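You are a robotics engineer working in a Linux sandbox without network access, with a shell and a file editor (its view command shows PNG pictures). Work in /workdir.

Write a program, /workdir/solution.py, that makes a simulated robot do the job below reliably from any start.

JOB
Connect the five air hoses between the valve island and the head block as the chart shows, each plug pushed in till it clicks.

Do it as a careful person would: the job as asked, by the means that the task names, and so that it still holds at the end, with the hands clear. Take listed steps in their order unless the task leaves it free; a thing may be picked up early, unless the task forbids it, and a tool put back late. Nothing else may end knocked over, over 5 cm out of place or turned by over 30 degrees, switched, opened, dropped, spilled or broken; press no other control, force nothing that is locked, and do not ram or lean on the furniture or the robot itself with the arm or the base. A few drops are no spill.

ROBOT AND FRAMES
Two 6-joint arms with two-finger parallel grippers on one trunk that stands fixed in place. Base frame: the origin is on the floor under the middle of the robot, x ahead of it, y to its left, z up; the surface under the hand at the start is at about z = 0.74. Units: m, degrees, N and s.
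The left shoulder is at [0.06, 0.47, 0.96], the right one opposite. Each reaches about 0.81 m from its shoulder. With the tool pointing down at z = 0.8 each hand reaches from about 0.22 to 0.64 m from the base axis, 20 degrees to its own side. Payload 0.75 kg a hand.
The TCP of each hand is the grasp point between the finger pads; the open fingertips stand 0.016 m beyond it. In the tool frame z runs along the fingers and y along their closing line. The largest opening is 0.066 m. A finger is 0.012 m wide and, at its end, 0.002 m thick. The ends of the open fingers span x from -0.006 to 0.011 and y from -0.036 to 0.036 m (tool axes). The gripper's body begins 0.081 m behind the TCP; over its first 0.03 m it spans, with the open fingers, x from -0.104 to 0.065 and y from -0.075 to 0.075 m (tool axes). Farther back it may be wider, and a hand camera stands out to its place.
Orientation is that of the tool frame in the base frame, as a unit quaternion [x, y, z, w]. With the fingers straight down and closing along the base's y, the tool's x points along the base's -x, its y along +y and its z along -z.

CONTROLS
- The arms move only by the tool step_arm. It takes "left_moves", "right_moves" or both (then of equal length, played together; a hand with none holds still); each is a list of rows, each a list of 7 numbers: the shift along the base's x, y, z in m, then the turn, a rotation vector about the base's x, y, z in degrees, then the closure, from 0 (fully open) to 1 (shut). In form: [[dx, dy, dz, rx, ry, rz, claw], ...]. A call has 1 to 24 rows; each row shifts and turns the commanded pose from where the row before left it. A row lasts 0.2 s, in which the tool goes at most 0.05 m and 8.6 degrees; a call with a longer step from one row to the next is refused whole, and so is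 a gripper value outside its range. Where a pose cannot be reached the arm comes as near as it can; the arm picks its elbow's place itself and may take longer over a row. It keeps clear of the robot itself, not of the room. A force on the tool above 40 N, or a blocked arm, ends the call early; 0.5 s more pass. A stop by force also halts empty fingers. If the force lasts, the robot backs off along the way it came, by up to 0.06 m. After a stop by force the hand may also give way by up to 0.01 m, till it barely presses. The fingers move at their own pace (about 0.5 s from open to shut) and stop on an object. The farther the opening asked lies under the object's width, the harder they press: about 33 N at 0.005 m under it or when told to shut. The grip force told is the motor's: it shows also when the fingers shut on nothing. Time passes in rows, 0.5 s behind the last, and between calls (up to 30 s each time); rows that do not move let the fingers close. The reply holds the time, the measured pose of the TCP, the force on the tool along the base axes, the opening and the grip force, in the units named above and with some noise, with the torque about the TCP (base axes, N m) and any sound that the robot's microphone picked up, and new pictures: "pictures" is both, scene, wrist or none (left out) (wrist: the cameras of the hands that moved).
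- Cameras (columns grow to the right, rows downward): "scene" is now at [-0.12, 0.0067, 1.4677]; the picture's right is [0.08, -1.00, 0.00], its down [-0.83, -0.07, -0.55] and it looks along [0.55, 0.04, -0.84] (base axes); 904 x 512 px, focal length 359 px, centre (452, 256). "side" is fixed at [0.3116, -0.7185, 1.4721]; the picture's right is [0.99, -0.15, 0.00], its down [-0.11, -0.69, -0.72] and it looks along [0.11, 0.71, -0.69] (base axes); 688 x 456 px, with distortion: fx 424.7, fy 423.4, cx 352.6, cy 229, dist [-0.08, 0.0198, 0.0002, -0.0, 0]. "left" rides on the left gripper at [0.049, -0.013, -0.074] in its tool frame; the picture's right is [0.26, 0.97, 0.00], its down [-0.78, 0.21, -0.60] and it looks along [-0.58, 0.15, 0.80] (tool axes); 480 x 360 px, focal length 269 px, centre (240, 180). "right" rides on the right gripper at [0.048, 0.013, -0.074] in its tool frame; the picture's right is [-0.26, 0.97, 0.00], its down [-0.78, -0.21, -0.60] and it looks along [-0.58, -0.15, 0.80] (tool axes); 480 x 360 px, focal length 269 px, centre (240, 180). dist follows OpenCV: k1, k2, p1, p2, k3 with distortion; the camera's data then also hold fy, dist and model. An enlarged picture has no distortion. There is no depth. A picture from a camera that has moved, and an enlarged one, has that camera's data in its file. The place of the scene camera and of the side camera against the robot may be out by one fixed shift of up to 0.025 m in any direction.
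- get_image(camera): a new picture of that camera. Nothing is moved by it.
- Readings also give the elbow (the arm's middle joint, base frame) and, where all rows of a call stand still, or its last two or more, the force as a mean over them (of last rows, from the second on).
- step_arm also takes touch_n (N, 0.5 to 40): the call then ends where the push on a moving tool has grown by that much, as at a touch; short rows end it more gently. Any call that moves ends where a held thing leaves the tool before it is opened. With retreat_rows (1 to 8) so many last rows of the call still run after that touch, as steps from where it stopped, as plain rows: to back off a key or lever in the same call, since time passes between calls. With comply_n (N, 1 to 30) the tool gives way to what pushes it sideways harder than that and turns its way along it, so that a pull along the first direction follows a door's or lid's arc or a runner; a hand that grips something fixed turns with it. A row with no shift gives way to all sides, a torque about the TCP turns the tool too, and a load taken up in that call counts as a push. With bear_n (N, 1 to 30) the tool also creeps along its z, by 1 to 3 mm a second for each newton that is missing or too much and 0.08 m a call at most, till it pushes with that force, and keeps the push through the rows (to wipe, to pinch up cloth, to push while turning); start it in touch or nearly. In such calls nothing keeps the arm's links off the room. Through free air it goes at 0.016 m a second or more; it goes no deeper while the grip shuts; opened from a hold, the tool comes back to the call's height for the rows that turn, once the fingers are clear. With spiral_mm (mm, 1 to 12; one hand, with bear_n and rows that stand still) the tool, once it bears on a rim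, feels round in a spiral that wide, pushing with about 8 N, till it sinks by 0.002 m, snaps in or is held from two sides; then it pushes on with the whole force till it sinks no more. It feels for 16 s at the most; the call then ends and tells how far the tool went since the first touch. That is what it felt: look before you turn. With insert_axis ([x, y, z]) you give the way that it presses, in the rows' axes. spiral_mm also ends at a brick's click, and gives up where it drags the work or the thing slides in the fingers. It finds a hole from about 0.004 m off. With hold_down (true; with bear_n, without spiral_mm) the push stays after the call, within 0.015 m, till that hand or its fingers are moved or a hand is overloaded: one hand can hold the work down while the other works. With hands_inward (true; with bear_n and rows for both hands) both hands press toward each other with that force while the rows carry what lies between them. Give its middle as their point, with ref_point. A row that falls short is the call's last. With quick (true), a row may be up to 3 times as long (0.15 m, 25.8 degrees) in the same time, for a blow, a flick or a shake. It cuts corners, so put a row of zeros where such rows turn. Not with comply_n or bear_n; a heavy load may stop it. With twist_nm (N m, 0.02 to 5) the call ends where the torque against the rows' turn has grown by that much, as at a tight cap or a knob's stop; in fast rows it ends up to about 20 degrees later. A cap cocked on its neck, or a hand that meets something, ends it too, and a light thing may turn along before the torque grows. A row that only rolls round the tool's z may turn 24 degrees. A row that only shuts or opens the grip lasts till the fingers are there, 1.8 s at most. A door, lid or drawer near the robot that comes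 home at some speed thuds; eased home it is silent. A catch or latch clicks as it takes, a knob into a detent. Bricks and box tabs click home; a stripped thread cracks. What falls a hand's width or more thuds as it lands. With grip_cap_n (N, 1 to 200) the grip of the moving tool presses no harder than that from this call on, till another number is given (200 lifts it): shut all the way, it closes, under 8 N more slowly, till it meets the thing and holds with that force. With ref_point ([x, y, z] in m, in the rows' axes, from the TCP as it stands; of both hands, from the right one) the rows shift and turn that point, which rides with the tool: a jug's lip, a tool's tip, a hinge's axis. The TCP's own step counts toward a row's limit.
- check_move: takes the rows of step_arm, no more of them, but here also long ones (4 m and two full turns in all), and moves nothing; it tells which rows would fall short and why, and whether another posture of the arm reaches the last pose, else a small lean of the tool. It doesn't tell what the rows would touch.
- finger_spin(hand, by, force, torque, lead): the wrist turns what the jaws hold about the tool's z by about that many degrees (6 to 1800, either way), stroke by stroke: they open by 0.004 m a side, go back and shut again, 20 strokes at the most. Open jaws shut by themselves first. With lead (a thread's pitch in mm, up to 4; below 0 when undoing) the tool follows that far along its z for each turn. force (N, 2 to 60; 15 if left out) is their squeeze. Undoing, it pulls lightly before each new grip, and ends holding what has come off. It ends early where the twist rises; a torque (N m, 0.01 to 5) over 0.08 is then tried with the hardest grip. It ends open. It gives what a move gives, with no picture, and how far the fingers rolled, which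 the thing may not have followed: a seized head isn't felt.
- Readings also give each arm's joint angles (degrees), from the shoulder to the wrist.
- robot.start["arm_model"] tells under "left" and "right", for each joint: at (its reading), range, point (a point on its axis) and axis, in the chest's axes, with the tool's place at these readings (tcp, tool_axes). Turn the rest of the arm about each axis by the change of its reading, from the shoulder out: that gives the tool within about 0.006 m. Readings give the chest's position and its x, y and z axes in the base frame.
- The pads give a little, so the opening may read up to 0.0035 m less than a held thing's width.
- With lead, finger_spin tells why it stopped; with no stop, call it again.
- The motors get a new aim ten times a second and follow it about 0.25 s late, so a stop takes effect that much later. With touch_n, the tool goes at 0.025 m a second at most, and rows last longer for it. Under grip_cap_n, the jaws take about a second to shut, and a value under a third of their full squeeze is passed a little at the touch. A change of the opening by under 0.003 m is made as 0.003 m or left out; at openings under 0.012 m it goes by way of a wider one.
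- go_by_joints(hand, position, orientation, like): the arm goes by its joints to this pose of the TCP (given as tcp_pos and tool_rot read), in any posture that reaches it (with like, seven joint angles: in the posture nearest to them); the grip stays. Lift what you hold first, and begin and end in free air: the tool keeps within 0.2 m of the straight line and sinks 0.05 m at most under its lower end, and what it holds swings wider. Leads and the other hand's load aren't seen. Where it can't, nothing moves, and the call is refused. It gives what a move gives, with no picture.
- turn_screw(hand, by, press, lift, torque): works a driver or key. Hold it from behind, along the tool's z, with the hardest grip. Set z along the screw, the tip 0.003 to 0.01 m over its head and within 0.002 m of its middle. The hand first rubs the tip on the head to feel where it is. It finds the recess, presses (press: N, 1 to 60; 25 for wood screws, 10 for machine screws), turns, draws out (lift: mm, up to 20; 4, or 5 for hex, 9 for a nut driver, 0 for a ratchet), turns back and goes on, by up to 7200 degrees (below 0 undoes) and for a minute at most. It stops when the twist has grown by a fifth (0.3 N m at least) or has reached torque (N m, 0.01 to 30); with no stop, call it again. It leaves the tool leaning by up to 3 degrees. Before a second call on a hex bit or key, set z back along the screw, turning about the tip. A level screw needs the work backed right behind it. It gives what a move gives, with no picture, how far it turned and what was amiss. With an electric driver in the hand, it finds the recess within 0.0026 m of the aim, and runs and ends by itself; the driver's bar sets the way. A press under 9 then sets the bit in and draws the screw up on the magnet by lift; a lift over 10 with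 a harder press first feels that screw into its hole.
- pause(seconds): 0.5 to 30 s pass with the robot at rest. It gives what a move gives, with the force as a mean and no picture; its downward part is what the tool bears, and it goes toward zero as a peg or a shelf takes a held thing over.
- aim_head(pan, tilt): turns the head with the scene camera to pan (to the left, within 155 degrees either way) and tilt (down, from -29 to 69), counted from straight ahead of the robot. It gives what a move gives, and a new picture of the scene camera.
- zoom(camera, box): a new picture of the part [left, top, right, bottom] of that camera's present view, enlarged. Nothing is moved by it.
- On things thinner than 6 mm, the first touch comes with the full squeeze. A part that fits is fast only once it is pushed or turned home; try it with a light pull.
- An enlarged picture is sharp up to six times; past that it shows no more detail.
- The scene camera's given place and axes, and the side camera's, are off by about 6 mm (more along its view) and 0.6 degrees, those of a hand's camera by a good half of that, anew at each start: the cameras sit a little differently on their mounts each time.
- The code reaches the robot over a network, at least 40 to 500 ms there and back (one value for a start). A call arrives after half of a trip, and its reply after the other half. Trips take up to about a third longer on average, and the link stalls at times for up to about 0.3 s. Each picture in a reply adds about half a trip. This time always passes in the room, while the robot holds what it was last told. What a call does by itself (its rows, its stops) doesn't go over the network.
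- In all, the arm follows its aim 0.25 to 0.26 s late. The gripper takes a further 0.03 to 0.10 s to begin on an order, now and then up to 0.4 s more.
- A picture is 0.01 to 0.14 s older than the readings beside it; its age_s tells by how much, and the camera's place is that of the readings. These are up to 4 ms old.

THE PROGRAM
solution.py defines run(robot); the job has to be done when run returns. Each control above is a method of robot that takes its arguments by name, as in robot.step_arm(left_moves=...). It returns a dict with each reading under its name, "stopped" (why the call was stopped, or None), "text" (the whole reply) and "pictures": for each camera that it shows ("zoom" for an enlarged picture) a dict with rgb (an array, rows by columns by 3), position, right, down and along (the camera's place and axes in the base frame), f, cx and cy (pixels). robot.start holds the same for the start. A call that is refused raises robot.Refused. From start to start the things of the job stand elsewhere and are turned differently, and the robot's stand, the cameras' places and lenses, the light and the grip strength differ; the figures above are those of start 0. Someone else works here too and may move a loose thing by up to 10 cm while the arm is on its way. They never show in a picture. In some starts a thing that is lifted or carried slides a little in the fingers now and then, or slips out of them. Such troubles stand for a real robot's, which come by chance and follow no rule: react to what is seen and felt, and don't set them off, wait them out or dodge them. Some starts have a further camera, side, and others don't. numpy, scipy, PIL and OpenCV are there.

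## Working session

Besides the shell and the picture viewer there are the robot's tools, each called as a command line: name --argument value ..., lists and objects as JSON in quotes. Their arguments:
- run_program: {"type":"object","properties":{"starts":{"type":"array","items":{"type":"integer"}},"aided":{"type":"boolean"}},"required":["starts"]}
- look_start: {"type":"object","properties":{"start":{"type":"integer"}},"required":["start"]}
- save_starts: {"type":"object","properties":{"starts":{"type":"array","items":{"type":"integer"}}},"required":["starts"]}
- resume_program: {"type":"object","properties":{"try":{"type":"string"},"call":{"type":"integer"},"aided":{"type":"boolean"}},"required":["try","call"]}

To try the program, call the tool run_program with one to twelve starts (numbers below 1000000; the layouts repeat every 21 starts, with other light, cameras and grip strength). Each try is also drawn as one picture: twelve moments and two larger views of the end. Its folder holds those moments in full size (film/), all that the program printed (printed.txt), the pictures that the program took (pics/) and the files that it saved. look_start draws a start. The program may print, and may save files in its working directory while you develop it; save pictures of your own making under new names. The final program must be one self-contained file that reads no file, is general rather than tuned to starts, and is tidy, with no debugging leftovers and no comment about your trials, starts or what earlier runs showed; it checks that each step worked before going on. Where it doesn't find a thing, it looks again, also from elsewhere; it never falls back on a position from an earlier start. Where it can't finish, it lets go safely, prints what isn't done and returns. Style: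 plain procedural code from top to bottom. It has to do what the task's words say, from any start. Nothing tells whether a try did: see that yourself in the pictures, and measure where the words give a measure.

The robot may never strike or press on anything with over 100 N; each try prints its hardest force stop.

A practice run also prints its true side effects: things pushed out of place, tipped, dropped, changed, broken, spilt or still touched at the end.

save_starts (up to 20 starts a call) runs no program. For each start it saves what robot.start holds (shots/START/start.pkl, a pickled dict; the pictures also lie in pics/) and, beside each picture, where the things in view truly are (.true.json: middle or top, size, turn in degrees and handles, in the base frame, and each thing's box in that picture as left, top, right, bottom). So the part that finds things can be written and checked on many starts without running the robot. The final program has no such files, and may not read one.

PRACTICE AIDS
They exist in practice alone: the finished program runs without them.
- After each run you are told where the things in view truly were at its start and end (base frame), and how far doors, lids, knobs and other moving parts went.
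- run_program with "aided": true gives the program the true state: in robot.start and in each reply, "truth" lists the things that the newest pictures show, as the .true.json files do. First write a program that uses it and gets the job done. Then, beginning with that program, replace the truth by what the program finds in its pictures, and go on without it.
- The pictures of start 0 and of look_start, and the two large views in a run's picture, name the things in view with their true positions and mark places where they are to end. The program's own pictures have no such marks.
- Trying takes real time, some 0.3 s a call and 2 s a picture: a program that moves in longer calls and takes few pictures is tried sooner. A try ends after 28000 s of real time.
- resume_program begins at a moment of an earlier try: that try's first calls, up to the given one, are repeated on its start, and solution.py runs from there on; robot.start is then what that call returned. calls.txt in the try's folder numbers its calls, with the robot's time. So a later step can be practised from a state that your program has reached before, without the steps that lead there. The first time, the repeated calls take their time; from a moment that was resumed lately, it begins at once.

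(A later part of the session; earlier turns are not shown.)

```bash
cd /workdir && cat src/a_head.py src/g_site.py
```

```text
"""Connect the five air hoses between the valve island and the head block as the chart shows.

The scene camera finds the ports, reads the chart and finds the loose plugs. The hand cameras
measure plugs and ports by fitting edge models to their pictures. Each plug is levelled in front
of its port, led in along the port's axis and pushed until it clicks.
"""
import itertools

import cv2
import numpy as np
from scipy.linalg import block_diag
from scipy.optimize import least_squares, linear_sum_assignment
from scipy.spatial.transform import Rotation

X, Y, Z = np.eye(3)
DEGREE = np.pi / 180

# The room and the parts (m). A plug's frame has x toward its tip, a port's has x into the block.
TABLE = 0.74
TABLE_MIDDLE, TABLE_HALF_SIZE = np.array([0.39, 0.0, 0.7469]), (0.22, 0.52)
PORT_HEIGHT = 0.040
PORT_PITCH = 0.042
FACE_HALF_WIDTH = 0.107
BLOCK_TOPS = {"valve": 0.065, "head": 0.055}
RING_RADII = (0.00793, 0.0052)
PLUG_RADIUS = 0.0075
PLUG_REST = 0.0069
BODY_REAR, BODY_MIDDLE, BODY_FRONT, PLUG_TIP = -0.014, -0.002, 0.010, 0.022
HOSE_LENGTH, HOSE_REACH = 0.47, 0.56

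# The opening reads between these when the fingers are shut on a plug alone.
PLUG_WIDTHS = (0.008, 0.014)

# The table behind the blocks' faces and well to the right of them, as boxes about the head block's middle port.
OFF_LIMITS = (((0.05, -1, -0.1), (1, 1, -0.025)), ((-0.045, -1, -0.1), (1, -0.215, -0.025)))

# Colours as a share of the table's brightness in red, green and blue.
TINTS = {
    "red": (0.99, 0.37, 0.41),
    "blue": (0.31, 0.54, 1.10),
    "yellow": (1.14, 0.97, 0.25),
    "green": (0.31, 0.75, 0.55),
}
COLOURS = (*TINTS, "black")
RING_COLOURS = {"valve": "blue", "head": "yellow"}

# The least scores at which a ring, a plug on the table's plan and a fitted outline count as seen.
FAINTEST_RING, FAINTEST_PLUG, FAINTEST_OUTLINE = 0.03, 0.4, 0.9

# The robot: the joints that move, their friction as a dead band, and their stiffness (N m per rad).
JOINTS = [0, 1, 3, 4, 5, 6]
PLAY = np.radians([0.25, 0.66, 0.40, 0.14, 0.11, 0.28])
STIFFNESS = np.array([60.0, 265.0, 227.0, 60.0, 140.0, 11.0])
MOST_SAG = np.radians([2.0, 3.0, 5.5, 3.0, 5.0, 3.0])
STRAIGHTEST_ELBOW, STRAIGHTEST_WRIST = 24 * DEGREE, 4 * DEGREE
CAMERA_AXES = ("right", "down", "along")

# How far (m) the command may lie beyond the hand while it presses.
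LONGEST_LEAD = 0.068

# A solid is a box in a frame of its own, with a margin that the hands keep from it.
BASE_PLATE = {"middle": np.zeros(3), "frame": np.eye(3), "box": np.array([[-0.3, -0.6, 0.6], [0.18, 0.6, 0.833]]),
              "margin": 0.010}

# The gripper's openings, and the middle of its fingertips along the tool's x.
WIDE_OPEN, PLUG_OPEN, NARROW_OPEN = 0.066, 0.024, 0.018
FINGER_MIDDLE = 0.0037

# The gripper's outline as it stands open round a plug: z, least and greatest x, and greatest y in the tool's frame.
GRIPPER_LEVELS = np.array([
    (0.016, -0.001, 0.009, 0.015),
    (0.004, -0.0045, 0.012, 0.0185),
    (-0.008, -0.008, 0.015, 0.022),
    (-0.018, -0.011, 0.020, 0.028),
    (-0.027, -0.014, 0.025, 0.033),
    (-0.045, -0.021, 0.035, 0.045),
    (-0.081, -0.035, 0.035, 0.075),
    (-0.110, -0.035, 0.035, 0.075),
])

# The hand leans back by this much over a plug, so that it clears the block.
GRASP_TILT = 22 * DEGREE

# The force reading (N, with the joints' friction) at which a plug that gives no more is home.
FIRM_PUSH = 26

# A round is one try at one end; ten are needed if nothing goes wrong.
MOST_ROUNDS = 50


# ---------------------------------------------------------------- surveying the work

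def scene_look(robot, site, low, high):
    """An enlarged scene picture of this part of the room."""
    pic = robot.zoom(camera="scene", box=box_round(site["view"], corners(low, high)))["pictures"]["zoom"]
    return {**pic, "position": pic["position"] + site["scene_shift"]}


def survey_scene(robot, site):
    """Find both rows of ports and read the chart; the chart's plan, or None."""
    for pan, tilt in ((0, 50), (0, 42), (8, 46), (-8, 46)):
        site["view"] = robot.aim_head(pan=pan, tilt=tilt)["pictures"]["scene"]
        pic = scene_look(robot, site, (0.48, -0.34, TABLE), (0.62, 0.34, TABLE + 0.08))
        middle = np.array([0.55, 0.0, TABLE + PORT_HEIGHT])
        rows = {block: find_port_row(pic, colour, middle, X, (0.36, 0.08)) for block, colour in RING_COLOURS.items()}
        if min(score for _, score in rows.values()) < FAINTEST_RING:
            continue
        site["rows"] = {block: row for block, (row, _) in rows.items()}
        labels = {block: port_labels(pic, row, block == "valve") for block, row in site["rows"].items()}
        middle = np.mean(list(site["rows"].values()), axis=(0, 1))
        plan = read_chart(scene_look(robot, site, middle + (0.08, -0.29, -0.04), middle + (0.21, 0.29, 0.27)), labels)
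        if plan:
            site["view"] = robot.aim_head(pan=0, tilt=55)["pictures"]["scene"]
            return plan
    return None


def row_in_space(pic, row):
    """The middle and the frame of a row of ports, from the lines of sight to them and their pitch."""
    rays = sight(pic, row)
    across = np.eye(3) - rays[:, :, None] * rays[:, None, :]
    system = np.concatenate([across, np.arange(2, -3, -1)[:, None, None] * across], axis=2).reshape(-1, 6)
    middle, step = np.linalg.svd(system)[2][-1].reshape(2, 3)
    scale = PORT_PITCH / np.linalg.norm(step) * np.sign(middle @ rays[2])
    return pic["position"] + scale * middle, frame_along(np.cross(scale * step, Z), scale * step)


def find_face(robot, arm, colour, middle, frame):
    """Where the middle of a row of ports is for this arm, and how the face's frame appears by its readings."""
    for back, tilt in ((0.10, 30), (0.10, 24), (0.08, 30), (0.13, 30)):
        R = frame @ hand_rotation(-0.15 * arm["sign"], tilt * DEGREE)
        travel(robot, arm, middle + frame @ (-back, 0, 0.125), R)
        pic = hand_look(robot, arm, middle + corners((0, -0.14, -0.06), (0, 0.14, 0.06)))
        row, clear = find_port_row(pic, colour, middle, -Z, (0.16, 0.08))
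        if clear < FAINTEST_RING:
            continue
        place, seen, share = fit_rings(pic, colour, *row_in_space(pic, row), PORT_PITCH * np.arange(-2, 3), 5 * DEGREE)
        DEBUG("say", "face", arm["side"], round(clear, 2), round(share, 2), place, np.degrees(turn_vector(frame @ seen.T)))
        if share > 0.3:
            return arm["p"] + frame @ seen.T @ (place - arm["p"]), seen
    return None


def as_seen(arm, port):
    """Where the hand camera, by the arm's readings, will see a port."""
    return arm["p"] + port["seen"] @ port["frame"].T @ (port["place"] - arm["p"])


def measure_port(arm, pic, port, reach, doubt):
    """Correct a port's place and seen frame by its ring in a hand picture; False if the ring isn't clear."""
    expected = as_seen(arm, port)
    ring, _ = find_ring(pic, port["colour"], expected, port["seen"], reach)
    ring, seen, share = fit_rings(pic, port["colour"], ring, port["seen"], [0.0], doubt)
    DEBUG("say", " ring", round(share, 2), (ring - expected) * 1000, np.degrees(turn_vector(port["frame"] @ seen.T)))
    if share < 0.5:
        return False
    port["seen"] = seen
    port["place"] = arm["p"] + port["frame"] @ seen.T @ (ring - arm["p"])
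    return True


def port_roll(arm, place, frame):
    """The turn about a port's axis, toward the arm's shoulder, that brings the port well within reach."""
    for angle in (0, 8, 16, 23):
        roll = turn(-arm["sign"] * angle * DEGREE * X)
        if joint_reserve(arm, place, frame @ roll @ hand_rotation(tilt=GRASP_TILT)) > 8 * DEGREE:
            break
    return roll


def survey_block(robot, arm, site, block):
    """Measure each port of a block from the pose in which the hand will bring its plug.

    A port's frame is its true one; seen is that frame as it appears by the arm's readings, which are askew.
    """
    row = site["rows"][block]
    frame = frame_along(np.cross(row[0] - row[-1], Z), Y)
    face = find_face(robot, arm, RING_COLOURS[block], row.mean(axis=0), frame)
    if face is None:
        return None
    place, seen = face[0] + 2 * PORT_PITCH * frame[:, 1], face[1]
    ports = []
    for _ in range(5):
        roll = port_roll(arm, place, frame)
        port = {"place": place, "frame": frame @ roll, "seen": seen @ roll, "colour": RING_COLOURS[block],
                "connected": False, "tries": 0}
        for back in (0.06, 0.052, 0.07):
            move(robot, arm, place + port["frame"] @ (-back, 0, 0.015), port["seen"] @ hand_rotation(tilt=GRASP_TILT))
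            pic = hand_look(robot, arm, as_seen(arm, port) + corners((0, -0.028, -0.028), (0, 0.028, 0.028)))
            if measure_port(arm, pic, port, 0.019, 3 * DEGREE):
                break
        else:
            return None
        ports.append(port)
        place, seen = port["place"] - PORT_PITCH * frame[:, 1], port["seen"] @ roll.T
    middle = np.mean([port["place"] for port in ports], axis=0)
    arm["table"] = middle[2] - PORT_HEIGHT
    box = np.array([[0.0, -FACE_HALF_WIDTH, -0.1], [0.1, FACE_HALF_WIDTH, BLOCK_TOPS[block]]])
    return {"ports": ports, "middle": middle, "frame": frame, "box": box, "margin": 0.004}


def seated_plugs(site):
    box = np.array([[-0.04, -0.009, -0.009], [0.0, 0.009, 0.009]])
    return [{"middle": port["place"], "frame": port["frame"], "box": box, "margin": 0.003}
            for block in site["blocks"].values() for port in block["ports"] if port["connected"]]


def off_limits(site):
    """The parts of the table that hold the chart and other people's things."""
    return [{**site["blocks"]["head"], "box": np.array(box), "margin": 0.0} for box in OFF_LIMITS]


def solids(site):
    """What the hands have to keep off."""
    return [*site["blocks"].values(), BASE_PLATE, *off_limits(site), *seated_plugs(site)]


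def before_faces(site, point):
    """How far a point lies in front of the blocks' faces."""
    return min(block["middle"][0] for block in site["blocks"].values()) - point[..., 0]


def free_blocks(site, colour):
    return [block for block, port in site["hoses"][colour].items() if not port["connected"]]


def open_ends(site):
    return [(colour, block) for colour in COLOURS for block in free_blocks(site, colour)]


def anchors(site, colour):
    return [port["place"] for port in site["hoses"][colour].values() if port["connected"]]


def covering(site, colour, block, points):
    """From 0 to 1, how surely this end's hose will lie over each of some points once it is connected."""
    ports = site["hoses"][colour]
    place, outward = ports[block]["place"], -site["blocks"][block]["frame"][:, 0]
    across = np.mean([port["place"] for port in ports.values()], axis=0) - place
    depth = np.sqrt(max(2 * (HOSE_LENGTH / np.pi) ** 2 - across @ across, 0.005))
    angles = np.linspace(0, np.pi / 2, 25)[:, None]
    bow = place + (1 - np.cos(angles)) * across + (0.024 + depth * np.sin(angles)) * outward
    return ramp(np.linalg.norm((bow - points[..., None, :])[..., :2], axis=-1).min(axis=-1), 0.055, 0.025)


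def threat(site, colour, points):
    """From 0 to 1, how surely a hose of another colour will come to lie over each of some points."""
    covers = [covering(site, other, block, points) for other, block in open_ends(site) if other != colour]
    return np.max(covers, axis=0, initial=0.0)


# ---------------------------------------------------------------- finding the loose ends

def look_at_table(robot, site):
    """Map the hoses, and see which ports show their rings."""
    pic = scene_look(robot, site, (0.19, -0.48, TABLE), (0.58, 0.45, TABLE))
    for block in site["blocks"].values():
        rings = [find_ring(pic, port["colour"], port["place"], block["frame"], 0.01)[1] for port in block["ports"]]
        bare = block.setdefault("bare_ring", np.median(rings))
        for port, ring in zip(block["ports"], rings):
            port["looks_bare"] = ring > 0.65 * bare
    site["plan"] = hose_map(pic, TABLE_MIDDLE, TABLE_HALF_SIZE, solids(site))


def fingertips(arm):
    inner = arm["width"] / 2 - 0.001
    boxes = [np.sort([[-0.009, side * inner, -0.01], [0.010, side * (inner + 0.012), 0.017]], axis=0)
             for side in (1, -1)]
    return [{"middle": arm["p"], "frame": arm["R"], "box": box} for box in boxes]


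def hand_map(robot, arm, site, middle, reach):
    """A picture of the hand camera, and the plan of the table round middle that it gives."""
    pic = hand_look(robot, arm)
    in_the_way = off_limits(site) + seated_plugs(site) + fingertips(arm)
    return pic, hose_map(pic, middle, (reach + 0.05, reach + 0.05), in_the_way)


def failures_at(site, plug):
    """How often this find could not be taken where it lies."""
    return sum(other["colour"] == plug["colour"] and distance(other["centre"], plug["centre"]) < 0.025
               for other in site["failures"])


def sort_out(site, colour, finds):
    """Of some finds, the one or two that can be the loose ends of this hose, each with the block that it goes to."""
    free = free_blocks(site, colour)
    plugs = [plug for plug in finds if plug["colour"] == colour and failures_at(site, plug) < 7 * plug["score"] - 1.5
             and all(distance(plug["centre"], anchor) < HOSE_REACH for anchor in anchors(site, colour))]
    sets = [[plug] for plug in plugs]
    if len(free) == 2:
        sets += [pair for pair in itertools.combinations(plugs, 2)
                 if 0.04 < distance(pair[0]["centre"], pair[1]["centre"]) < HOSE_REACH + 0.03]
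    best = max(sets, key=lambda ends: sum(plug["score"] - FAINTEST_PLUG for plug in ends), default=[])
    if len(best) == 1:
        free = [min(free, key=lambda block: distance(site["blocks"][block]["middle"], best[0]["centre"]))]
    return [{**plug, "block": block} for plug, block in zip(sorted(best, key=lambda plug: -plug["centre"][1]), free)]


def loose_ends(site, finds):
    return [end for colour in COLOURS for end in sort_out(site, colour, finds)]


def search_by_hand(robot, site, block, finds, stations):
    """Add what this block's hand sees from some stations (x, y, tilt) to the finds, as long as it misses an end."""
    arm = site["arms"][block]
    for x, y, tilt in stations:
        seen = [(end["colour"], end["block"]) for end in loose_ends(site, finds) if end["score"] > 0.6]
        missing = [colour for colour in COLOURS if block in free_blocks(site, colour) and (colour, block) not in seen]
        if not missing:
            break
        middle = np.array([x, y * arm["sign"], arm["table"] + PLUG_REST])
        if travel(robot, arm, middle + 0.16 * Z, hand_rotation(tilt=tilt * DEGREE)):
            plan = hand_map(robot, arm, site, middle, 0.13)[1]
            finds += [plug for colour in missing for plug in find_plugs(plan, colour)
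                      if min(clearance(plug["centre"][None], solid) for solid in solids(site)) > -0.02]
    park(robot, arm)


def find_ends(robot, site):
    """The loose ends. The hands look for missing ones, first in the strip that the robot's base plate hides."""
    finds = [plug for colour in COLOURS if free_blocks(site, colour) for plug in find_plugs(site["plan"], colour)]
    near, far = ((0.28, 0.24, -22), (0.28, 0.38, -22), (0.28, 0.08, -22)), ((0.42, 0.33, -10), (0.42, 0.12, -10))
    for stations in (near, far):
        for block in site["arms"]:
            search_by_hand(robot, site, block, finds, stations)
        if loose_ends(site, finds):
            break
    return loose_ends(site, finds)
```

```bash
cd /workdir && cat src/f_arm.py src/c_scene.py
```

```text
# ---------------------------------------------------------------- the arms

def make_arm(start, side):
    """An arm's kinematics and state. Its command is kept as joint angles, the aim."""
    model = start["arm_model"][side]
    chest, axes = np.array(start["chest position"]), np.array(start["chest axes"])
    arm = {
        "side": side,
        "sign": 1 if side == "left" else -1,
        "at": np.radians(model["at"])[JOINTS],
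        "limits": np.radians(model["range"])[JOINTS],
        "points": chest + np.array(model["point"])[JOINTS] @ axes,
        "axes": unit(np.array(model["axis"])[JOINTS] @ axes),
        "tcp": chest + np.array(model["tcp"]) @ axes,
        "tool": Rotation.from_matrix((np.array(model["tool_axes"]) @ axes).T).as_matrix(),
        "sag": np.zeros(6),
        "slack": np.zeros(6),
        "opening": WIDE_OPEN,
        "table": TABLE,
        "clicked": False,
    }
    arm["limits"][[2, 4], 0] = STRAIGHTEST_ELBOW, STRAIGHTEST_WRIST
    read_arm(arm, start)
    arm["aim"] = arm["q"]
    pic = start["pictures"][side]
    arm["camera"] = {**pic, "position": (pic["position"] - arm["p"]) @ arm["R"],
                     **{axis: pic[axis] @ arm["R"] for axis in CAMERA_AXES}}
    return arm


def forward(arm, q):
    """The TCP's place and rotation at these joint angles, and the Jacobian."""
    rotation, shift, axes, points = np.eye(3), np.zeros(3), [], []
    for axis, point, joint in zip(arm["axes"], arm["points"], turn(arm["axes"] * (q - arm["at"])[:, None])):
        axes.append(rotation @ axis)
        points.append(rotation @ point + shift)
        rotation = rotation @ joint
        shift = points[-1] - rotation @ point
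    p = rotation @ arm["tcp"] + shift
    return p, rotation @ arm["tool"], np.hstack([np.cross(axes, p - np.array(points)), axes]).T


def inverse(arm, p, R, q):
    """The joint angles that come nearest to a pose, in the posture of q."""
    for _ in range(30):
        at, rotation, jacobian = forward(arm, q)
        miss = np.r_[p - at, turn_vector(R @ rotation.T)]
        step = np.linalg.solve(jacobian.T @ jacobian + 1e-6 * np.eye(6), jacobian.T @ miss)
        q = np.clip(q + step / max(1.0, abs(step).max() / 0.3), *arm["limits"].T)
        if abs(step).max() < 1e-5:
            break
    return q


def joint_reserve(arm, p, R):
    """By what angle the joints stay off their limits at a pose; the elbow needs more than the others."""
    q = inverse(arm, p, R, arm["at"])
    at, rotation, _ = forward(arm, q)
    if distance(at, p) > 0.001 or distance(rotation, R) > 0.01:
        return -1.0
    return (np.minimum(q - arm["limits"][:, 0], arm["limits"][:, 1] - q) / (1, 1, 3, 1, 1, 1)).min()


def within_reach(arm, p, R):
    return joint_reserve(arm, p, R) > 6 * DEGREE


def read_arm(arm, reply):
    side = arm["side"]
    arm["p"] = np.array(reply[side + "_tcp_pos"])
    arm["R"] = Rotation.from_quat(reply[side + "_tool_rot"]).as_matrix()
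    arm["q"] = inverse(arm, arm["p"], arm["R"], np.radians(reply[side + "_joint angles"])[JOINTS])
    arm["clicked"] |= any(sound in reply.get("text", "") for sound in ("snap", "click"))
    arm["width"] = reply[side + "_gripper_width"]
    arm["force"] = np.linalg.norm(reply[side + "_wrist_force"])


def drive(robot, arm, aims):
    """Lead the arm's command through these joint angles; False if it was stopped."""
    claw = 1 - arm["opening"] / WIDE_OPEN
    poses = [forward(arm, aim) for aim in (arm["aim"], *aims)]
    rows = []
    for before, after in zip(poses, poses[1:]):
        step = np.r_[after[0] - before[0], np.degrees(turn_vector(after[1] @ before[1].T))]
        parts = int(max(np.linalg.norm(step[:3]) / 0.049, np.linalg.norm(step[3:]) / 8.4)) + 1
        rows += [[*(step / parts).tolist(), claw]] * parts
    rows.append([0.0] * 6 + [claw])
    for first in range(0, len(rows), 24):
        reply = robot.step_arm(**{arm["side"] + "_moves": rows[first:first + 24]}, pictures="none")
        read_arm(arm, reply)
        if reply["stopped"]:
            DEBUG("say", "STOP", reply["stopped"][:150], arm["p"])
            arm["aim"], arm["slack"] = arm["q"], np.zeros(6)
            return False
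    arm["aim"] = aims[-1]
    return True


def move(robot, arm, p, R, pace=0.035, free=True):
    """Take the TCP straight to a pose, allowing for the joints' sag and friction; False if it didn't get there.

    By how much it misses the pose tells the sag, unless the hand is not free.
    """
    if joint_reserve(arm, p, R) < 0:
        DEBUG("say", "FAR", arm["side"], p, np.degrees(bearing(-R[:, 0])))
        return False
    first = arm["aim"] - arm["sag"] - arm["slack"]
    last = inverse(arm, p, R, arm["at"])
    first_p, first_R, _ = forward(arm, first)
    swing = np.linalg.norm(turn_vector(R @ first_R.T))
    count = int(max(distance(p, first_p) / pace, swing / (6.5 * DEGREE), abs(last - first).max() / (12 * DEGREE))) + 1
    q, aims = first, []
    for share in np.r_[np.arange(1, count), count - 0.3, count] / count:
        between = first + share * (last - first)
        step = inverse(arm, first_p + share * (p - first_p), forward(arm, between)[1], between) - q
        q = q + step
        arm["slack"] = arm["slack"] + ramp(abs(step), 0, 0.04 * DEGREE) * (np.sign(step) * PLAY - arm["slack"])
        aims.append(np.clip(q + arm["sag"] + arm["slack"], *arm["limits"].T))
    if not drive(robot, arm, aims):
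        return False
    DEBUG("move", side=arm["side"], p=p, R=R, got=(arm["p"], arm["R"]), shift=p - first_p, miss=arm["q"] - q, sag=arm["sag"], free=free)
    if free:
        gains = np.repeat((1.0, 1.0) if distance(p, first_p) > 0.03 else (0.6, 0.3), 3)
        jacobian = forward(arm, q)[2]
        change = np.linalg.lstsq(jacobian, gains * (jacobian @ (q - arm["q"])), rcond=0.01)[0]
        arm["sag"] = np.clip(arm["sag"] + change, -MOST_SAG, MOST_SAG)
    return True


def feel_way(robot, arm, start, end, R, step, give):
    """Go along a line in small steps; stop where something holds the hand back by more than give."""
    for goal in np.linspace(start, end, int(distance(start, end) / step) + 2)[1:]:
        if not move(robot, arm, goal, R, pace=step, free=False) or (goal - arm["p"]) @ unit(end - start) > give:
            return


def set_grip(robot, arm, opening):
    arm["opening"] = opening
    drive(robot, arm, [arm["aim"]])


def holds_plug(arm):
    return arm["opening"] == 0 and arm["width"] > PLUG_WIDTHS[0]


def grips_plug_alone(arm):
    return holds_plug(arm) and arm["width"] < PLUG_WIDTHS[1]


def travel(robot, arm, p, R, height=TABLE + 0.13):
    """Go to a pose by way of a height that clears the blocks and the hoses."""
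    rise = height - arm["p"][2]
    if rise > 0.01 and not move(robot, arm, arm["p"] + rise * Z, arm["R"]):
        return False
    if height - p[2] > 0.01 and not move(robot, arm, np.r_[p[:2], height], R):
        return False
    return move(robot, arm, p, R)


def park(robot, arm):
    """Take the hand out of the scene camera's view of the work."""
    rest = np.array([0.33, 0.47 * arm["sign"], 1.0])
    for _ in range(3):
        if distance(arm["p"], rest) < 0.05 or travel(robot, arm, rest, hand_rotation()):
            return


def calibrate_camera(robot, arm):
    """Correct the hand camera's place by the clearest of three views of the open fingers against the table."""
    set_grip(robot, arm, WIDE_OPEN)
    shifts, turns, fits = 0.004 * np.eye(3), np.zeros((1, 3)), []
    for x, y in ((0.30, 0.16), (0.33, 0.19), (0.30, 0.22)):
        move(robot, arm, np.array([x, y * arm["sign"], TABLE + 0.14]), hand_rotation())
        pic = {**arm["camera"], "rgb": hand_look(robot, arm)["rgb"]}
        fits.append(fit_outline(pic, finger_outline, np.zeros(3), np.eye(3), shifts, turns, 0.003))
        DEBUG("say", "mount", arm["side"], fits[-1][0] * 1000, fits[-1][2])
    arm["camera"]["position"] = arm["camera"]["position"] - max(fits, key=lambda fit: fit[2])[0]


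def hand_look(robot, arm, points=None):
    """A picture of the hand camera, enlarged about these points if any are given."""
    camera = arm["camera"]
    pose = {axis: arm["R"] @ camera[axis] for axis in CAMERA_AXES}
    pose["position"] = arm["p"] + arm["R"] @ camera["position"]
    if points is None:
        pic = robot.get_image(camera=arm["side"])["pictures"][arm["side"]]
    else:
        pic = robot.zoom(camera=arm["side"], box=box_round({**camera, **pose}, points))["pictures"]["zoom"]
    return {**pic, **pose}


# ---------------------------------------------------------------- finding things in pictures

def sample(image, pixels):
    flat = (pixels - 0.5).reshape(len(pixels), -1, 2).astype(np.float32)
    values = cv2.remap(image, flat, None, cv2.INTER_LINEAR, borderMode=cv2.BORDER_REPLICATE)
    return values.reshape(pixels.shape[:-1] + image.shape[2:])


def plane_view(pic, middle, across, down, half_size, step=0.001):
    """A plane as seen square on: its picture, the point behind each pixel, and where it is in view."""
    columns, rows = (np.arange(-half, half + step / 2, step) for half in half_size)
    points = middle + columns[None, :, None] * across + rows[:, None, None] * down
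    pixels = project(pic, points)
    scale = np.linalg.norm(project(pic, middle + step * across) - project(pic, middle))
    image = cv2.GaussianBlur(pic["rgb"].astype(np.float32), (0, 0), min(3.0, 0.3 + 0.3 * scale))
    in_view = ((pixels > 0) & (pixels < pic["rgb"].shape[1::-1])).all(axis=-1)
    return sample(image, pixels), points, in_view


def white_of(rgb):
    """The colour of the bright, plain surface that fills most of a picture."""
    pixels = rgb.reshape(-1, 3)[::7].astype(np.float32)
    level = pixels.min(axis=1)
    low, high = np.percentile(level, (70, 90))
    return np.median(pixels[(level >= low) & (level <= high)], axis=0) + 1


def paint(image, colour):
    """How much each pixel of a white-balanced picture has this colour, from 0 to 1."""
    tint = np.float32(TINTS[colour]) - np.float32(np.mean(TINTS[colour]))
    chroma = image - image.mean(axis=-1, keepdims=True)
    along = chroma @ unit(tint)
    aside = np.linalg.norm(chroma - along[..., None] * unit(tint), axis=-1)
    share = (along - aside) / np.linalg.norm(tint) / (0.4 + 0.6 * image.mean(axis=-1) / np.mean(TINTS[colour]))
    return ramp(share, 0.2, 0.55)


def ring_response(image, colour):
    """High at the middle of a coloured port ring, in a view with 1 mm pixels."""
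    tint = unit(np.float32(TINTS[colour]) - np.float32(np.mean(TINTS[colour])))
    chroma = np.log(image + 15) @ tint
    rows, columns = np.mgrid[-13:14, -13:14]
    radius = np.hypot(rows, columns)

    def mean_over(zone):
        return cv2.filter2D(chroma, -1, (zone / zone.sum()).astype(np.float32))

    ring = (radius > 5.5) & (radius < 8)
    quarters = (rows > abs(columns), -rows > abs(columns), columns >= abs(rows), -columns >= abs(rows))
    steps = [mean_over(ring & part) - mean_over((radius > 10) & (radius < 13) & part) for part in quarters]
    outer = np.sort(steps, axis=0)[:3].mean(axis=0)
    return np.minimum(outer, mean_over(ring) - mean_over(radius < 3.5))


def find_port_row(pic, colour, middle, down, half_size):
    """Five rings in a row, searched in a plane: their middles from left to right, and how clear the faintest is."""
    image, points, in_view = plane_view(pic, middle, -Y, down, half_size)
    response = cv2.GaussianBlur(ring_response(image, colour) * in_view, (0, 0), 0.8)
    tops = np.argwhere(response == cv2.dilate(response, np.ones((21, 21))))
    tops = tops[np.argsort(-response[tuple(tops.T)])[:16]]
    places, strengths = points[tuple(tops.T)], response[tuple(tops.T)]
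    best, row = 0.0, None
    for left, right in itertools.permutations(places, 2):
        if abs(left[1] - right[1] - 4 * PORT_PITCH) < PORT_PITCH and abs((left - right) @ down) < 0.06:
            misses = np.linalg.norm(np.linspace(left, right, 5)[:, None] - places, axis=-1)
            nearest = misses.argmin(axis=1)
            if misses.min(axis=1).max() < 0.008 and strengths[nearest].min() > best:
                best, row = strengths[nearest].min(), places[nearest]
    return row, float(best)


def hidden_by(solid, eye, points):
    """Which points a solid hides from the eye."""
    eye, points = ((places - solid["middle"]) @ solid["frame"] for places in (eye, points))
    passes = (solid["box"][:, None, None] - eye) / (points - eye + 1e-9)
    enters, leaves = passes.min(axis=0).max(axis=-1), passes.max(axis=0).min(axis=-1)
    return np.maximum(enters, 0) < np.minimum(leaves, 1)


def disc(size):
    return cv2.getStructuringElement(cv2.MORPH_ELLIPSE, (size, size))


def black_paint(image):
    """How much each pixel of a white-balanced plan is black plastic, which is darker than a shadow or shines violet."""
    red, green, blue = np.moveaxis(image, -1, 0)
    ground = cv2.morphologyEx(green, cv2.MORPH_CLOSE, disc(27)) + 0.01
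    sheen = np.clip((red + blue) / 2 - green, 0, 0.08)
    vivid = cv2.dilate(np.ptp(image, axis=-1), np.ones((3, 3)))
    return ramp((green - 4 * sheen) / ground, 0.56, 0.4) * ramp(vivid / ground, 0.28, 0.18) * (ground > 0.4)


def hose_map(pic, middle, half_size, in_the_way):
    """A plan of the table round middle with 1 mm pixels: for each colour, where hoses and plugs of it show."""
    image, points, in_view = plane_view(pic, middle, X, Y, half_size)
    for solid in in_the_way:
        in_view &= ~hidden_by(solid, pic["position"], points)
    near = np.linalg.norm((points - middle)[..., :2] / half_size, axis=-1) < 0.6
    balanced = image / white_of(image[near & in_view] if (near & in_view).sum() > 500 else pic["rgb"])
    masks = {"black": black_paint(balanced), **{colour: paint(balanced, colour) for colour in TINTS}}
    return {"points": points, **{colour: (mask * in_view).astype(np.float32) for colour, mask in masks.items()}}


def other_hoses(plan, colour):
    return np.max([plan[other] for other in COLOURS if other != colour], axis=0)


def zone_mean(mask, spots, along, aside, slope=0.0):
    """The mean of a mask over a strip (mm) that rides on each spot (column, row, angle)."""
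    a, b = (grid.ravel() for grid in np.meshgrid(np.linspace(*along, abs(along[1] - along[0]) // 2 + 1), aside))
    b = b + slope * (a - along[1])
    cos, sin = np.cos(spots[:, 2:]), np.sin(spots[:, 2:])
    pixels = np.stack([spots[:, :1] + a * cos - b * sin, spots[:, 1:2] + a * sin + b * cos], axis=-1)
    return sample(mask, pixels + 0.5).mean(axis=1)


def clutter_at(plan, plug, half_width):
    """The share that other hoses cover of a strip so many mm to each side of a plug's body."""
    spot = np.r_[1000 * (plug["centre"] - plan["points"][0, 0])[:2], bearing(plug["frame"][:, 0])]
    aside = np.arange(-half_width, half_width + 1)
    return float(zone_mean(ramp(other_hoses(plan, plug["colour"]), 0.6, 1), spot[None], (-11, 9), aside)[0])


def plug_likeness(masks, spots):
    """How like a plug each spot is: a body of the right size, a bare ferrule, a hose behind it and none ahead."""
    own, maybe, thin, wide = masks
    body = np.mean([zone_mean(maybe, spots, (-10, 10), (side,)) ** 0.5 for side in (-5, 0, 5)], axis=0) ** 2
    body *= np.minimum(zone_mean(own, spots, (-10, 10), (-5, 0, 5)) / 0.6, 1)
    flanks = [zone_mean(own, spots, (-12, 12), (side * 12, side * 15)) for side in (-1, 1)]
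    slopes = np.linspace(-0.4, 0.4, 5)
    behind = np.max([zone_mean(thin, spots, (-39, -23), (0,), slope) for slope in slopes], axis=0)
    ahead = np.max([zone_mean(wide, spots, (39, 25), (0,), slope) for slope in slopes], axis=0)
    bare = 1 - 0.55 * ahead - 0.3 * zone_mean(own, spots, (-18, -16), (-3, 0, 3))
    return body * bare * (1 - 0.7 * np.min(flanks, axis=0) - 0.2 * np.max(flanks, axis=0)) * (0.5 + 0.5 * behind)


def find_plugs(plan, colour):
    """The plugs of this colour on a plan, the clearest first."""
    own = plan[colour]
    maybe = np.maximum(own, 0.5 * np.max([plan[other] for other in TINTS], axis=0))
    thin = cv2.dilate(own - cv2.morphologyEx(own, cv2.MORPH_OPEN, disc(11)), np.ones((3, 3)))
    masks = own, maybe, thin, cv2.dilate(own, np.ones((7, 7)))
    blobs = cv2.GaussianBlur(own, (0, 0), 4) - cv2.GaussianBlur(own, (0, 0), 16)
    shifts = np.stack(np.meshgrid(np.arange(-6, 7, 2), np.arange(-6, 7, 2), np.radians(np.arange(0, 360, 6))), -1)
    plugs = []
    while blobs.max() > 0.25 and len(plugs) < 24:
        row, column = np.unravel_index(blobs.argmax(), blobs.shape)
        cv2.circle(blobs, (int(column), int(row)), 12, 0, -1)
        spots = shifts.reshape(-1, 3) + (column, row, 0)
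        scores = plug_likeness(masks, spots)
        best = spots[scores.argmax()]
        centre = plan["points"][0, 0] + np.r_[best[:2] / 1000, 0] - heading(best[2]) * BODY_MIDDLE
        plugs.append({"colour": colour, "centre": centre, "frame": level_frame(best[2]), "score": float(scores.max())})
    plugs.sort(key=lambda plug: -plug["score"])
    return [plug for i, plug in enumerate(plugs) if plug["score"] > FAINTEST_PLUG
            and all(distance(plug["centre"], other["centre"]) > 0.02 for other in plugs[:i])]


def find_holds(plan, colour):
    """Places on a plan where this hose can be pinched, each given like a plug that lies along it."""
    own = plan[colour]
    _, parts, stats, _ = cv2.connectedComponentsWithStats((own > 0.5).astype(np.uint8))
    long_parts = np.hypot(stats[:, cv2.CC_STAT_WIDTH], stats[:, cv2.CC_STAT_HEIGHT]) > 30
    clutter = cv2.GaussianBlur(other_hoses(plan, colour), (0, 0), 7)
    middle = cv2.GaussianBlur(own, (0, 0), 1.5)
    ridge = (middle > 0.6) & (middle > cv2.dilate(middle, np.ones((3, 3))) - 0.05)
    holds = []
    for row, column in np.argwhere(long_parts[parts] & ridge & (clutter < 0.25)):
        centre = plan["points"][row, column]
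        moments = cv2.moments(cv2.getRectSubPix(own, (19, 19), (float(column), float(row))) * disc(19))
        if 50 < moments["m00"] < 130 and all(distance(centre, hold["centre"]) > 0.008 for hold in holds):
            yaw = np.arctan2(2 * moments["mu11"], moments["mu20"] - moments["mu02"]) / 2
            holds.append({"colour": colour, "centre": centre, "frame": level_frame(yaw),
                          "clutter": clutter[row, column]})
    return holds
```

```bash
cd /workdir && cat src/i_insert.py src/b_geom.py; cat resume2.py; cat build.py
```

```text
# ---------------------------------------------------------------- pushing a plug home

def tip_offset(port, held):
    """From the TCP to the plug's tip, when the plug is square to its port."""
    return port["frame"] @ (held["centre"] @ held["frame"] + PLUG_TIP * X)


def port_pose(port, held, gap, offset=np.zeros(3)):
    """The TCP's pose with the plug square to its port and its tip so far before it."""
    return port["place"] + port["frame"] @ (offset - gap * X) - tip_offset(port, held), port["seen"] @ held["frame"].T


def tip_in_port(arm, port, held):
    """The place of the plug's tip in its port's frame."""
    tip = arm["R"] @ (held["centre"] + PLUG_TIP * held["frame"][:, 0])
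    return (arm["p"] + tip - as_seen(arm, port)) @ port["seen"]


def measure_at_port(robot, arm, port, held):
    """Measure the held plug and its port's ring in one picture; how the plug is held, or None."""
    ring = as_seen(arm, port) + corners((0, -0.014, -0.014), (0, 0.014, 0.014))
    pic = hand_look(robot, arm, np.vstack([held_corners(arm, held), ring]))
    measure_port(arm, pic, port, 0.008, 0.3 * DEGREE)
    return fit_held_plug(arm, pic, held, 1.12)


def line_up(robot, arm, port, held):
    """Bring the plug square and close before its port; how it is held, or None if that is no longer fit."""
    for _ in range(4):
        for gap, pace in ((0.052, 0.015), (0.028, 0.005), (0.016, 0.005)):
            move(robot, arm, *port_pose(port, held, gap), pace=pace)
            held = measure_at_port(robot, arm, port, held) if holds_plug(arm) else None
            if held is None or not well_held(arm, held):
                return None
        askew = np.linalg.norm(turn_vector(port_pose(port, held, 0)[1] @ arm["R"].T))
        DEBUG("say", " lined", tip_in_port(arm, port, held) * 1000, np.degrees(askew))
        if np.linalg.norm(tip_in_port(arm, port, held)[1:]) < 0.003 and askew < 3 * DEGREE:
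            return held
    return None


def press(robot, arm, port, held, offset, lead, force):
    """Push the plug along its port's axis with about this force, through the joints' springiness; False if stopped."""
    depth = tip_in_port(arm, port, held)[0] + 0.001 * np.sign(force)
    q = inverse(arm, *port_pose(port, held, -depth, offset), arm["q"])
    for slant in np.arange(0, 0.8, 0.05):
        push = force * unit(port["frame"][:, 0] - slant * arm["sign"] * Y) * np.hypot(1, slant)
        torques = forward(arm, q)[2].T @ np.r_[push, np.cross(tip_offset(port, held), push)]
        aim = np.clip(q + lead + torques / STIFFNESS, *arm["limits"].T)
        if distance(forward(arm, aim)[0], arm["p"]) < LONGEST_LEAD:
            break
    through = drive(robot, arm, [(arm["aim"] + aim) / 2, aim])
    DEBUG("press", force, tip_in_port(arm, port, held) * 1000, arm)
    return through


def push_home(robot, arm, port, held, offset):
    """Lead the lined-up plug into its port and push harder and harder until it clicks; how deep its tip went."""
    for gap in (0.011, 0.007, 0.004, 0.0015, -0.001, -0.004):
        move(robot, arm, *port_pose(port, held, gap, offset), pace=0.003, free=gap > 0.001)
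        DEBUG("say", " step", tip_in_port(arm, port, held) * 1000)
    lead, arm["clicked"] = arm["sag"] + arm["slack"], False
    for force in (2, 4, 7, 10, 13, 16, 19, 22, 25, 28):
        through = press(robot, arm, port, held, offset, lead, force)
        depth = tip_in_port(arm, port, held)[0]
        if arm["clicked"] or not through or not holds_plug(arm) or force >= 7 and depth < 0.003:
            break
    press(robot, arm, port, held, offset, arm["sag"], 0)
    return depth


def let_go(robot, arm):
    set_grip(robot, arm, PLUG_OPEN)
    move(robot, arm, arm["p"] - 0.04 * arm["R"][:, 2], arm["R"], pace=0.012)


def plug_in(robot, arm, port, held):
    """Carry the lifted plug to its port, push it home and let go; False if it has to be taken afresh."""
    held = fit_held_plug(arm, hand_look(robot, arm, held_corners(arm, held)), held, 1.0) if holds_plug(arm) else None
    if held is None or not well_held(arm, held) or not travel(robot, arm, *port_pose(port, held, 0.065)):
        return False
    for offset in 0.0012 * np.array([0 * Z, 0 * Z, Z, -Z, Y, -Y]):
        lined_up = line_up(robot, arm, port, held)
        if lined_up is None:
            break
        held = lined_up
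        depth = push_home(robot, arm, port, held, offset)
        if arm["clicked"]:
            port["grip"] = arm["p"], arm["R"], held, offset
            let_go(robot, arm)
            return True
        move(robot, arm, *port_pose(port, held, 0.015, offset), pace=0.005, free=False)
        if depth > 0.009:
            break
    move(robot, arm, *port_pose(port, held, 0.05), pace=0.015)
    return False


def press_again(robot, arm, port):
    """Feel for a seated plug where it was let go, and push it firmly; how far it still went in."""
    p, R, held, offset = port["grip"]
    set_grip(robot, arm, PLUG_OPEN)
    if not travel(robot, arm, p - 0.04 * R[:, 2], R, TABLE + 0.08):
        return 0.0
    for back, pace in ((0.02, 0.01), (0.008, 0.005), (0.0, 0.004)):
        move(robot, arm, p - back * R[:, 2], R, pace=pace, free=back > 0)
    before = tip_in_port(arm, port, held)[0]
    set_grip(robot, arm, 0.0)
    DEBUG("say", " regrip", (arm["p"] - p) * 1000, arm["width"])
    port["connected"] = holds_plug(arm)
    if grips_plug_alone(arm):
        for force in (10, 18, 22, 25):
            if not press(robot, arm, port, held, offset, arm["sag"], force) or arm["force"] > FIRM_PUSH:
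                break
        press(robot, arm, port, held, offset, arm["sag"], 0)
    gain = tip_in_port(arm, port, held)[0] - before
    DEBUG("say", "AGAIN", arm["side"], round(gain * 1000, 1), port["connected"])
    let_go(robot, arm)
    return gain


def check_plugs(robot, site):
    """Work on one hose tugs at the others: try each seated plug whose port looks bare, and all once the last is in."""
    finished = not open_ends(site)
    for block, arm in site["arms"].items():
        for port in site["blocks"][block]["ports"]:
            for _ in range(3 if finished or port["looks_bare"] else 0):
                if not port["connected"] or press_again(robot, arm, port) < 0.002:
                    break
        park(robot, arm)


# ---------------------------------------------------------------- geometry

def unit(vector):
    return vector / np.maximum(np.linalg.norm(vector, axis=-1, keepdims=True), 1e-12)


def turn(vector):
    return Rotation.from_rotvec(vector).as_matrix()


def turn_vector(matrix):
    return Rotation.from_matrix(matrix).as_rotvec()


def heading(yaw):
    return np.array([np.cos(yaw), np.sin(yaw), 0.0])


def bearing(vector):
    return np.arctan2(vector[1], vector[0])


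def project(pic, points):
    local = (np.asarray(points) - pic["position"]) @ np.array([pic["right"], pic["down"], pic["along"]]).T
    return pic["f"] * local[..., :2] / np.maximum(local[..., 2:], 1e-3) + [pic["cx"], pic["cy"]]


def sight(pic, points):
    return unit(points - pic["position"])


def box_round(pic, points, margin=0.0):
    """The part of a picture that holds these points, for the zoom."""
    pixels = project(pic, np.reshape(points, (-1, 3)))
    size = np.array(pic["rgb"].shape[1::-1])
    low = np.clip(pixels.min(axis=0) - margin, 0, size - 40)
    high = np.clip(pixels.max(axis=0) + margin, low + 40, size)
    return [*low.tolist(), *high.tolist()]


def corners(low, high):
    return np.stack(np.meshgrid(*zip(low, high)), axis=-1).reshape(-1, 3)


def frame_along(axis, side):
    """The frame with this x axis whose y axis is nearest to side."""
    up = unit(np.cross(axis, side))
    return np.column_stack([unit(axis), np.cross(up, unit(axis)), up])


def level_frame(yaw):
    return turn(yaw * Z)


def hand_rotation(yaw=0.0, tilt=0.0, lean=0.0):
    """Fingers down, then tipped toward the heading yaw by tilt and to its left by lean."""
    return turn(yaw * Z) @ turn(lean * X) @ turn((np.pi - tilt) * Y)


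def distance(a, b):
    return float(np.linalg.norm(a - b))


def clearance(points, solid):
    """The least distance of some points from a solid, less its margin; below zero inside it."""
    local = (points - solid["middle"]) @ solid["frame"]
    beyond = np.maximum(solid["box"][0] - local, local - solid["box"][1])
    return (np.linalg.norm(np.maximum(beyond, 0), axis=-1) + np.minimum(beyond.max(axis=-1), 0)).min() - solid["margin"]


def ramp(value, zero, one):
    return np.clip((value - zero) / (one - zero), 0, 1)
# resume2.py devrun:finalrun:call:connected(e.g. rv,bv,bh) ... : go on from a moment of a final-build run with the site of a dev run
from dv import *
import base64,subprocess
R={}
C={'r':'red','b':'blue','y':'yellow','g':'green','k':'black'}
for a in [a for a in sys.argv[1:] if ':' in a]:
    dev,fin,n,conn=a.split(':');L,E=load(dev)
    site=[ev for ev in E if ev['kind']=='site'][0]['site']
    m=tables(L)[0];pic={**L[m]['pics']['zoom'],'rgb':rgb(L[m])};pic['position']=pic['position']+site['scene_shift']
    for B in site['blocks'].values(): B['bare_ring']=np.median([find_ring(pic,p['colour'],p['place'],B['frame'],.01)[1] for p in B['ports']])
    for c in filter(None,conn.split(',')): site['hoses'][C[c[0]]]['valve' if c[1]=='v' else 'head'].update(connected=True,tries=1)
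    for arm in site['arms'].values(): arm['opening']=PLUG_OPEN
    lines=open(f'runs/{fin}/calls.txt').read().split('\n')
    l=next(l.split() for l in lines if l.split() and l.split()[0]==n); print(fin,l,open_ends(site))
    R[float(l[1])]=base64.b64encode(pickle.dumps(site)).decode()
subprocess.run(['python3','build.py','dev']+[a for a in sys.argv[1:] if '=' in a])
open('solution.py','a').write('RESUME = %r\n'%R+'''
real_press_again = press_again
def press_again(robot, arm, port): return real_press_again(robot, arm, port) if "grip" in port else 0.0
''')
import sys,glob,re
src=''.join(open(f).read() for f in sorted(glob.glob('/workdir/src/*.py')))
if sys.argv[1]=='final':
    out=''.join(l for l in src.splitlines(True) if not l.strip().startswith('DEBUG('))
else:
    opt=dict(MAX_ENDS=99,MAX_T=1800,LOUD=0);opt.update(a.split('=') for a in sys.argv[2:])
    out=src+open('/workdir/devtail.py').read()+''.join(f'{k} = {v}\n' for k,v in opt.items())
open('/workdir/solution.py','w').write(out)
compile(out,'solution.py','exec')
```

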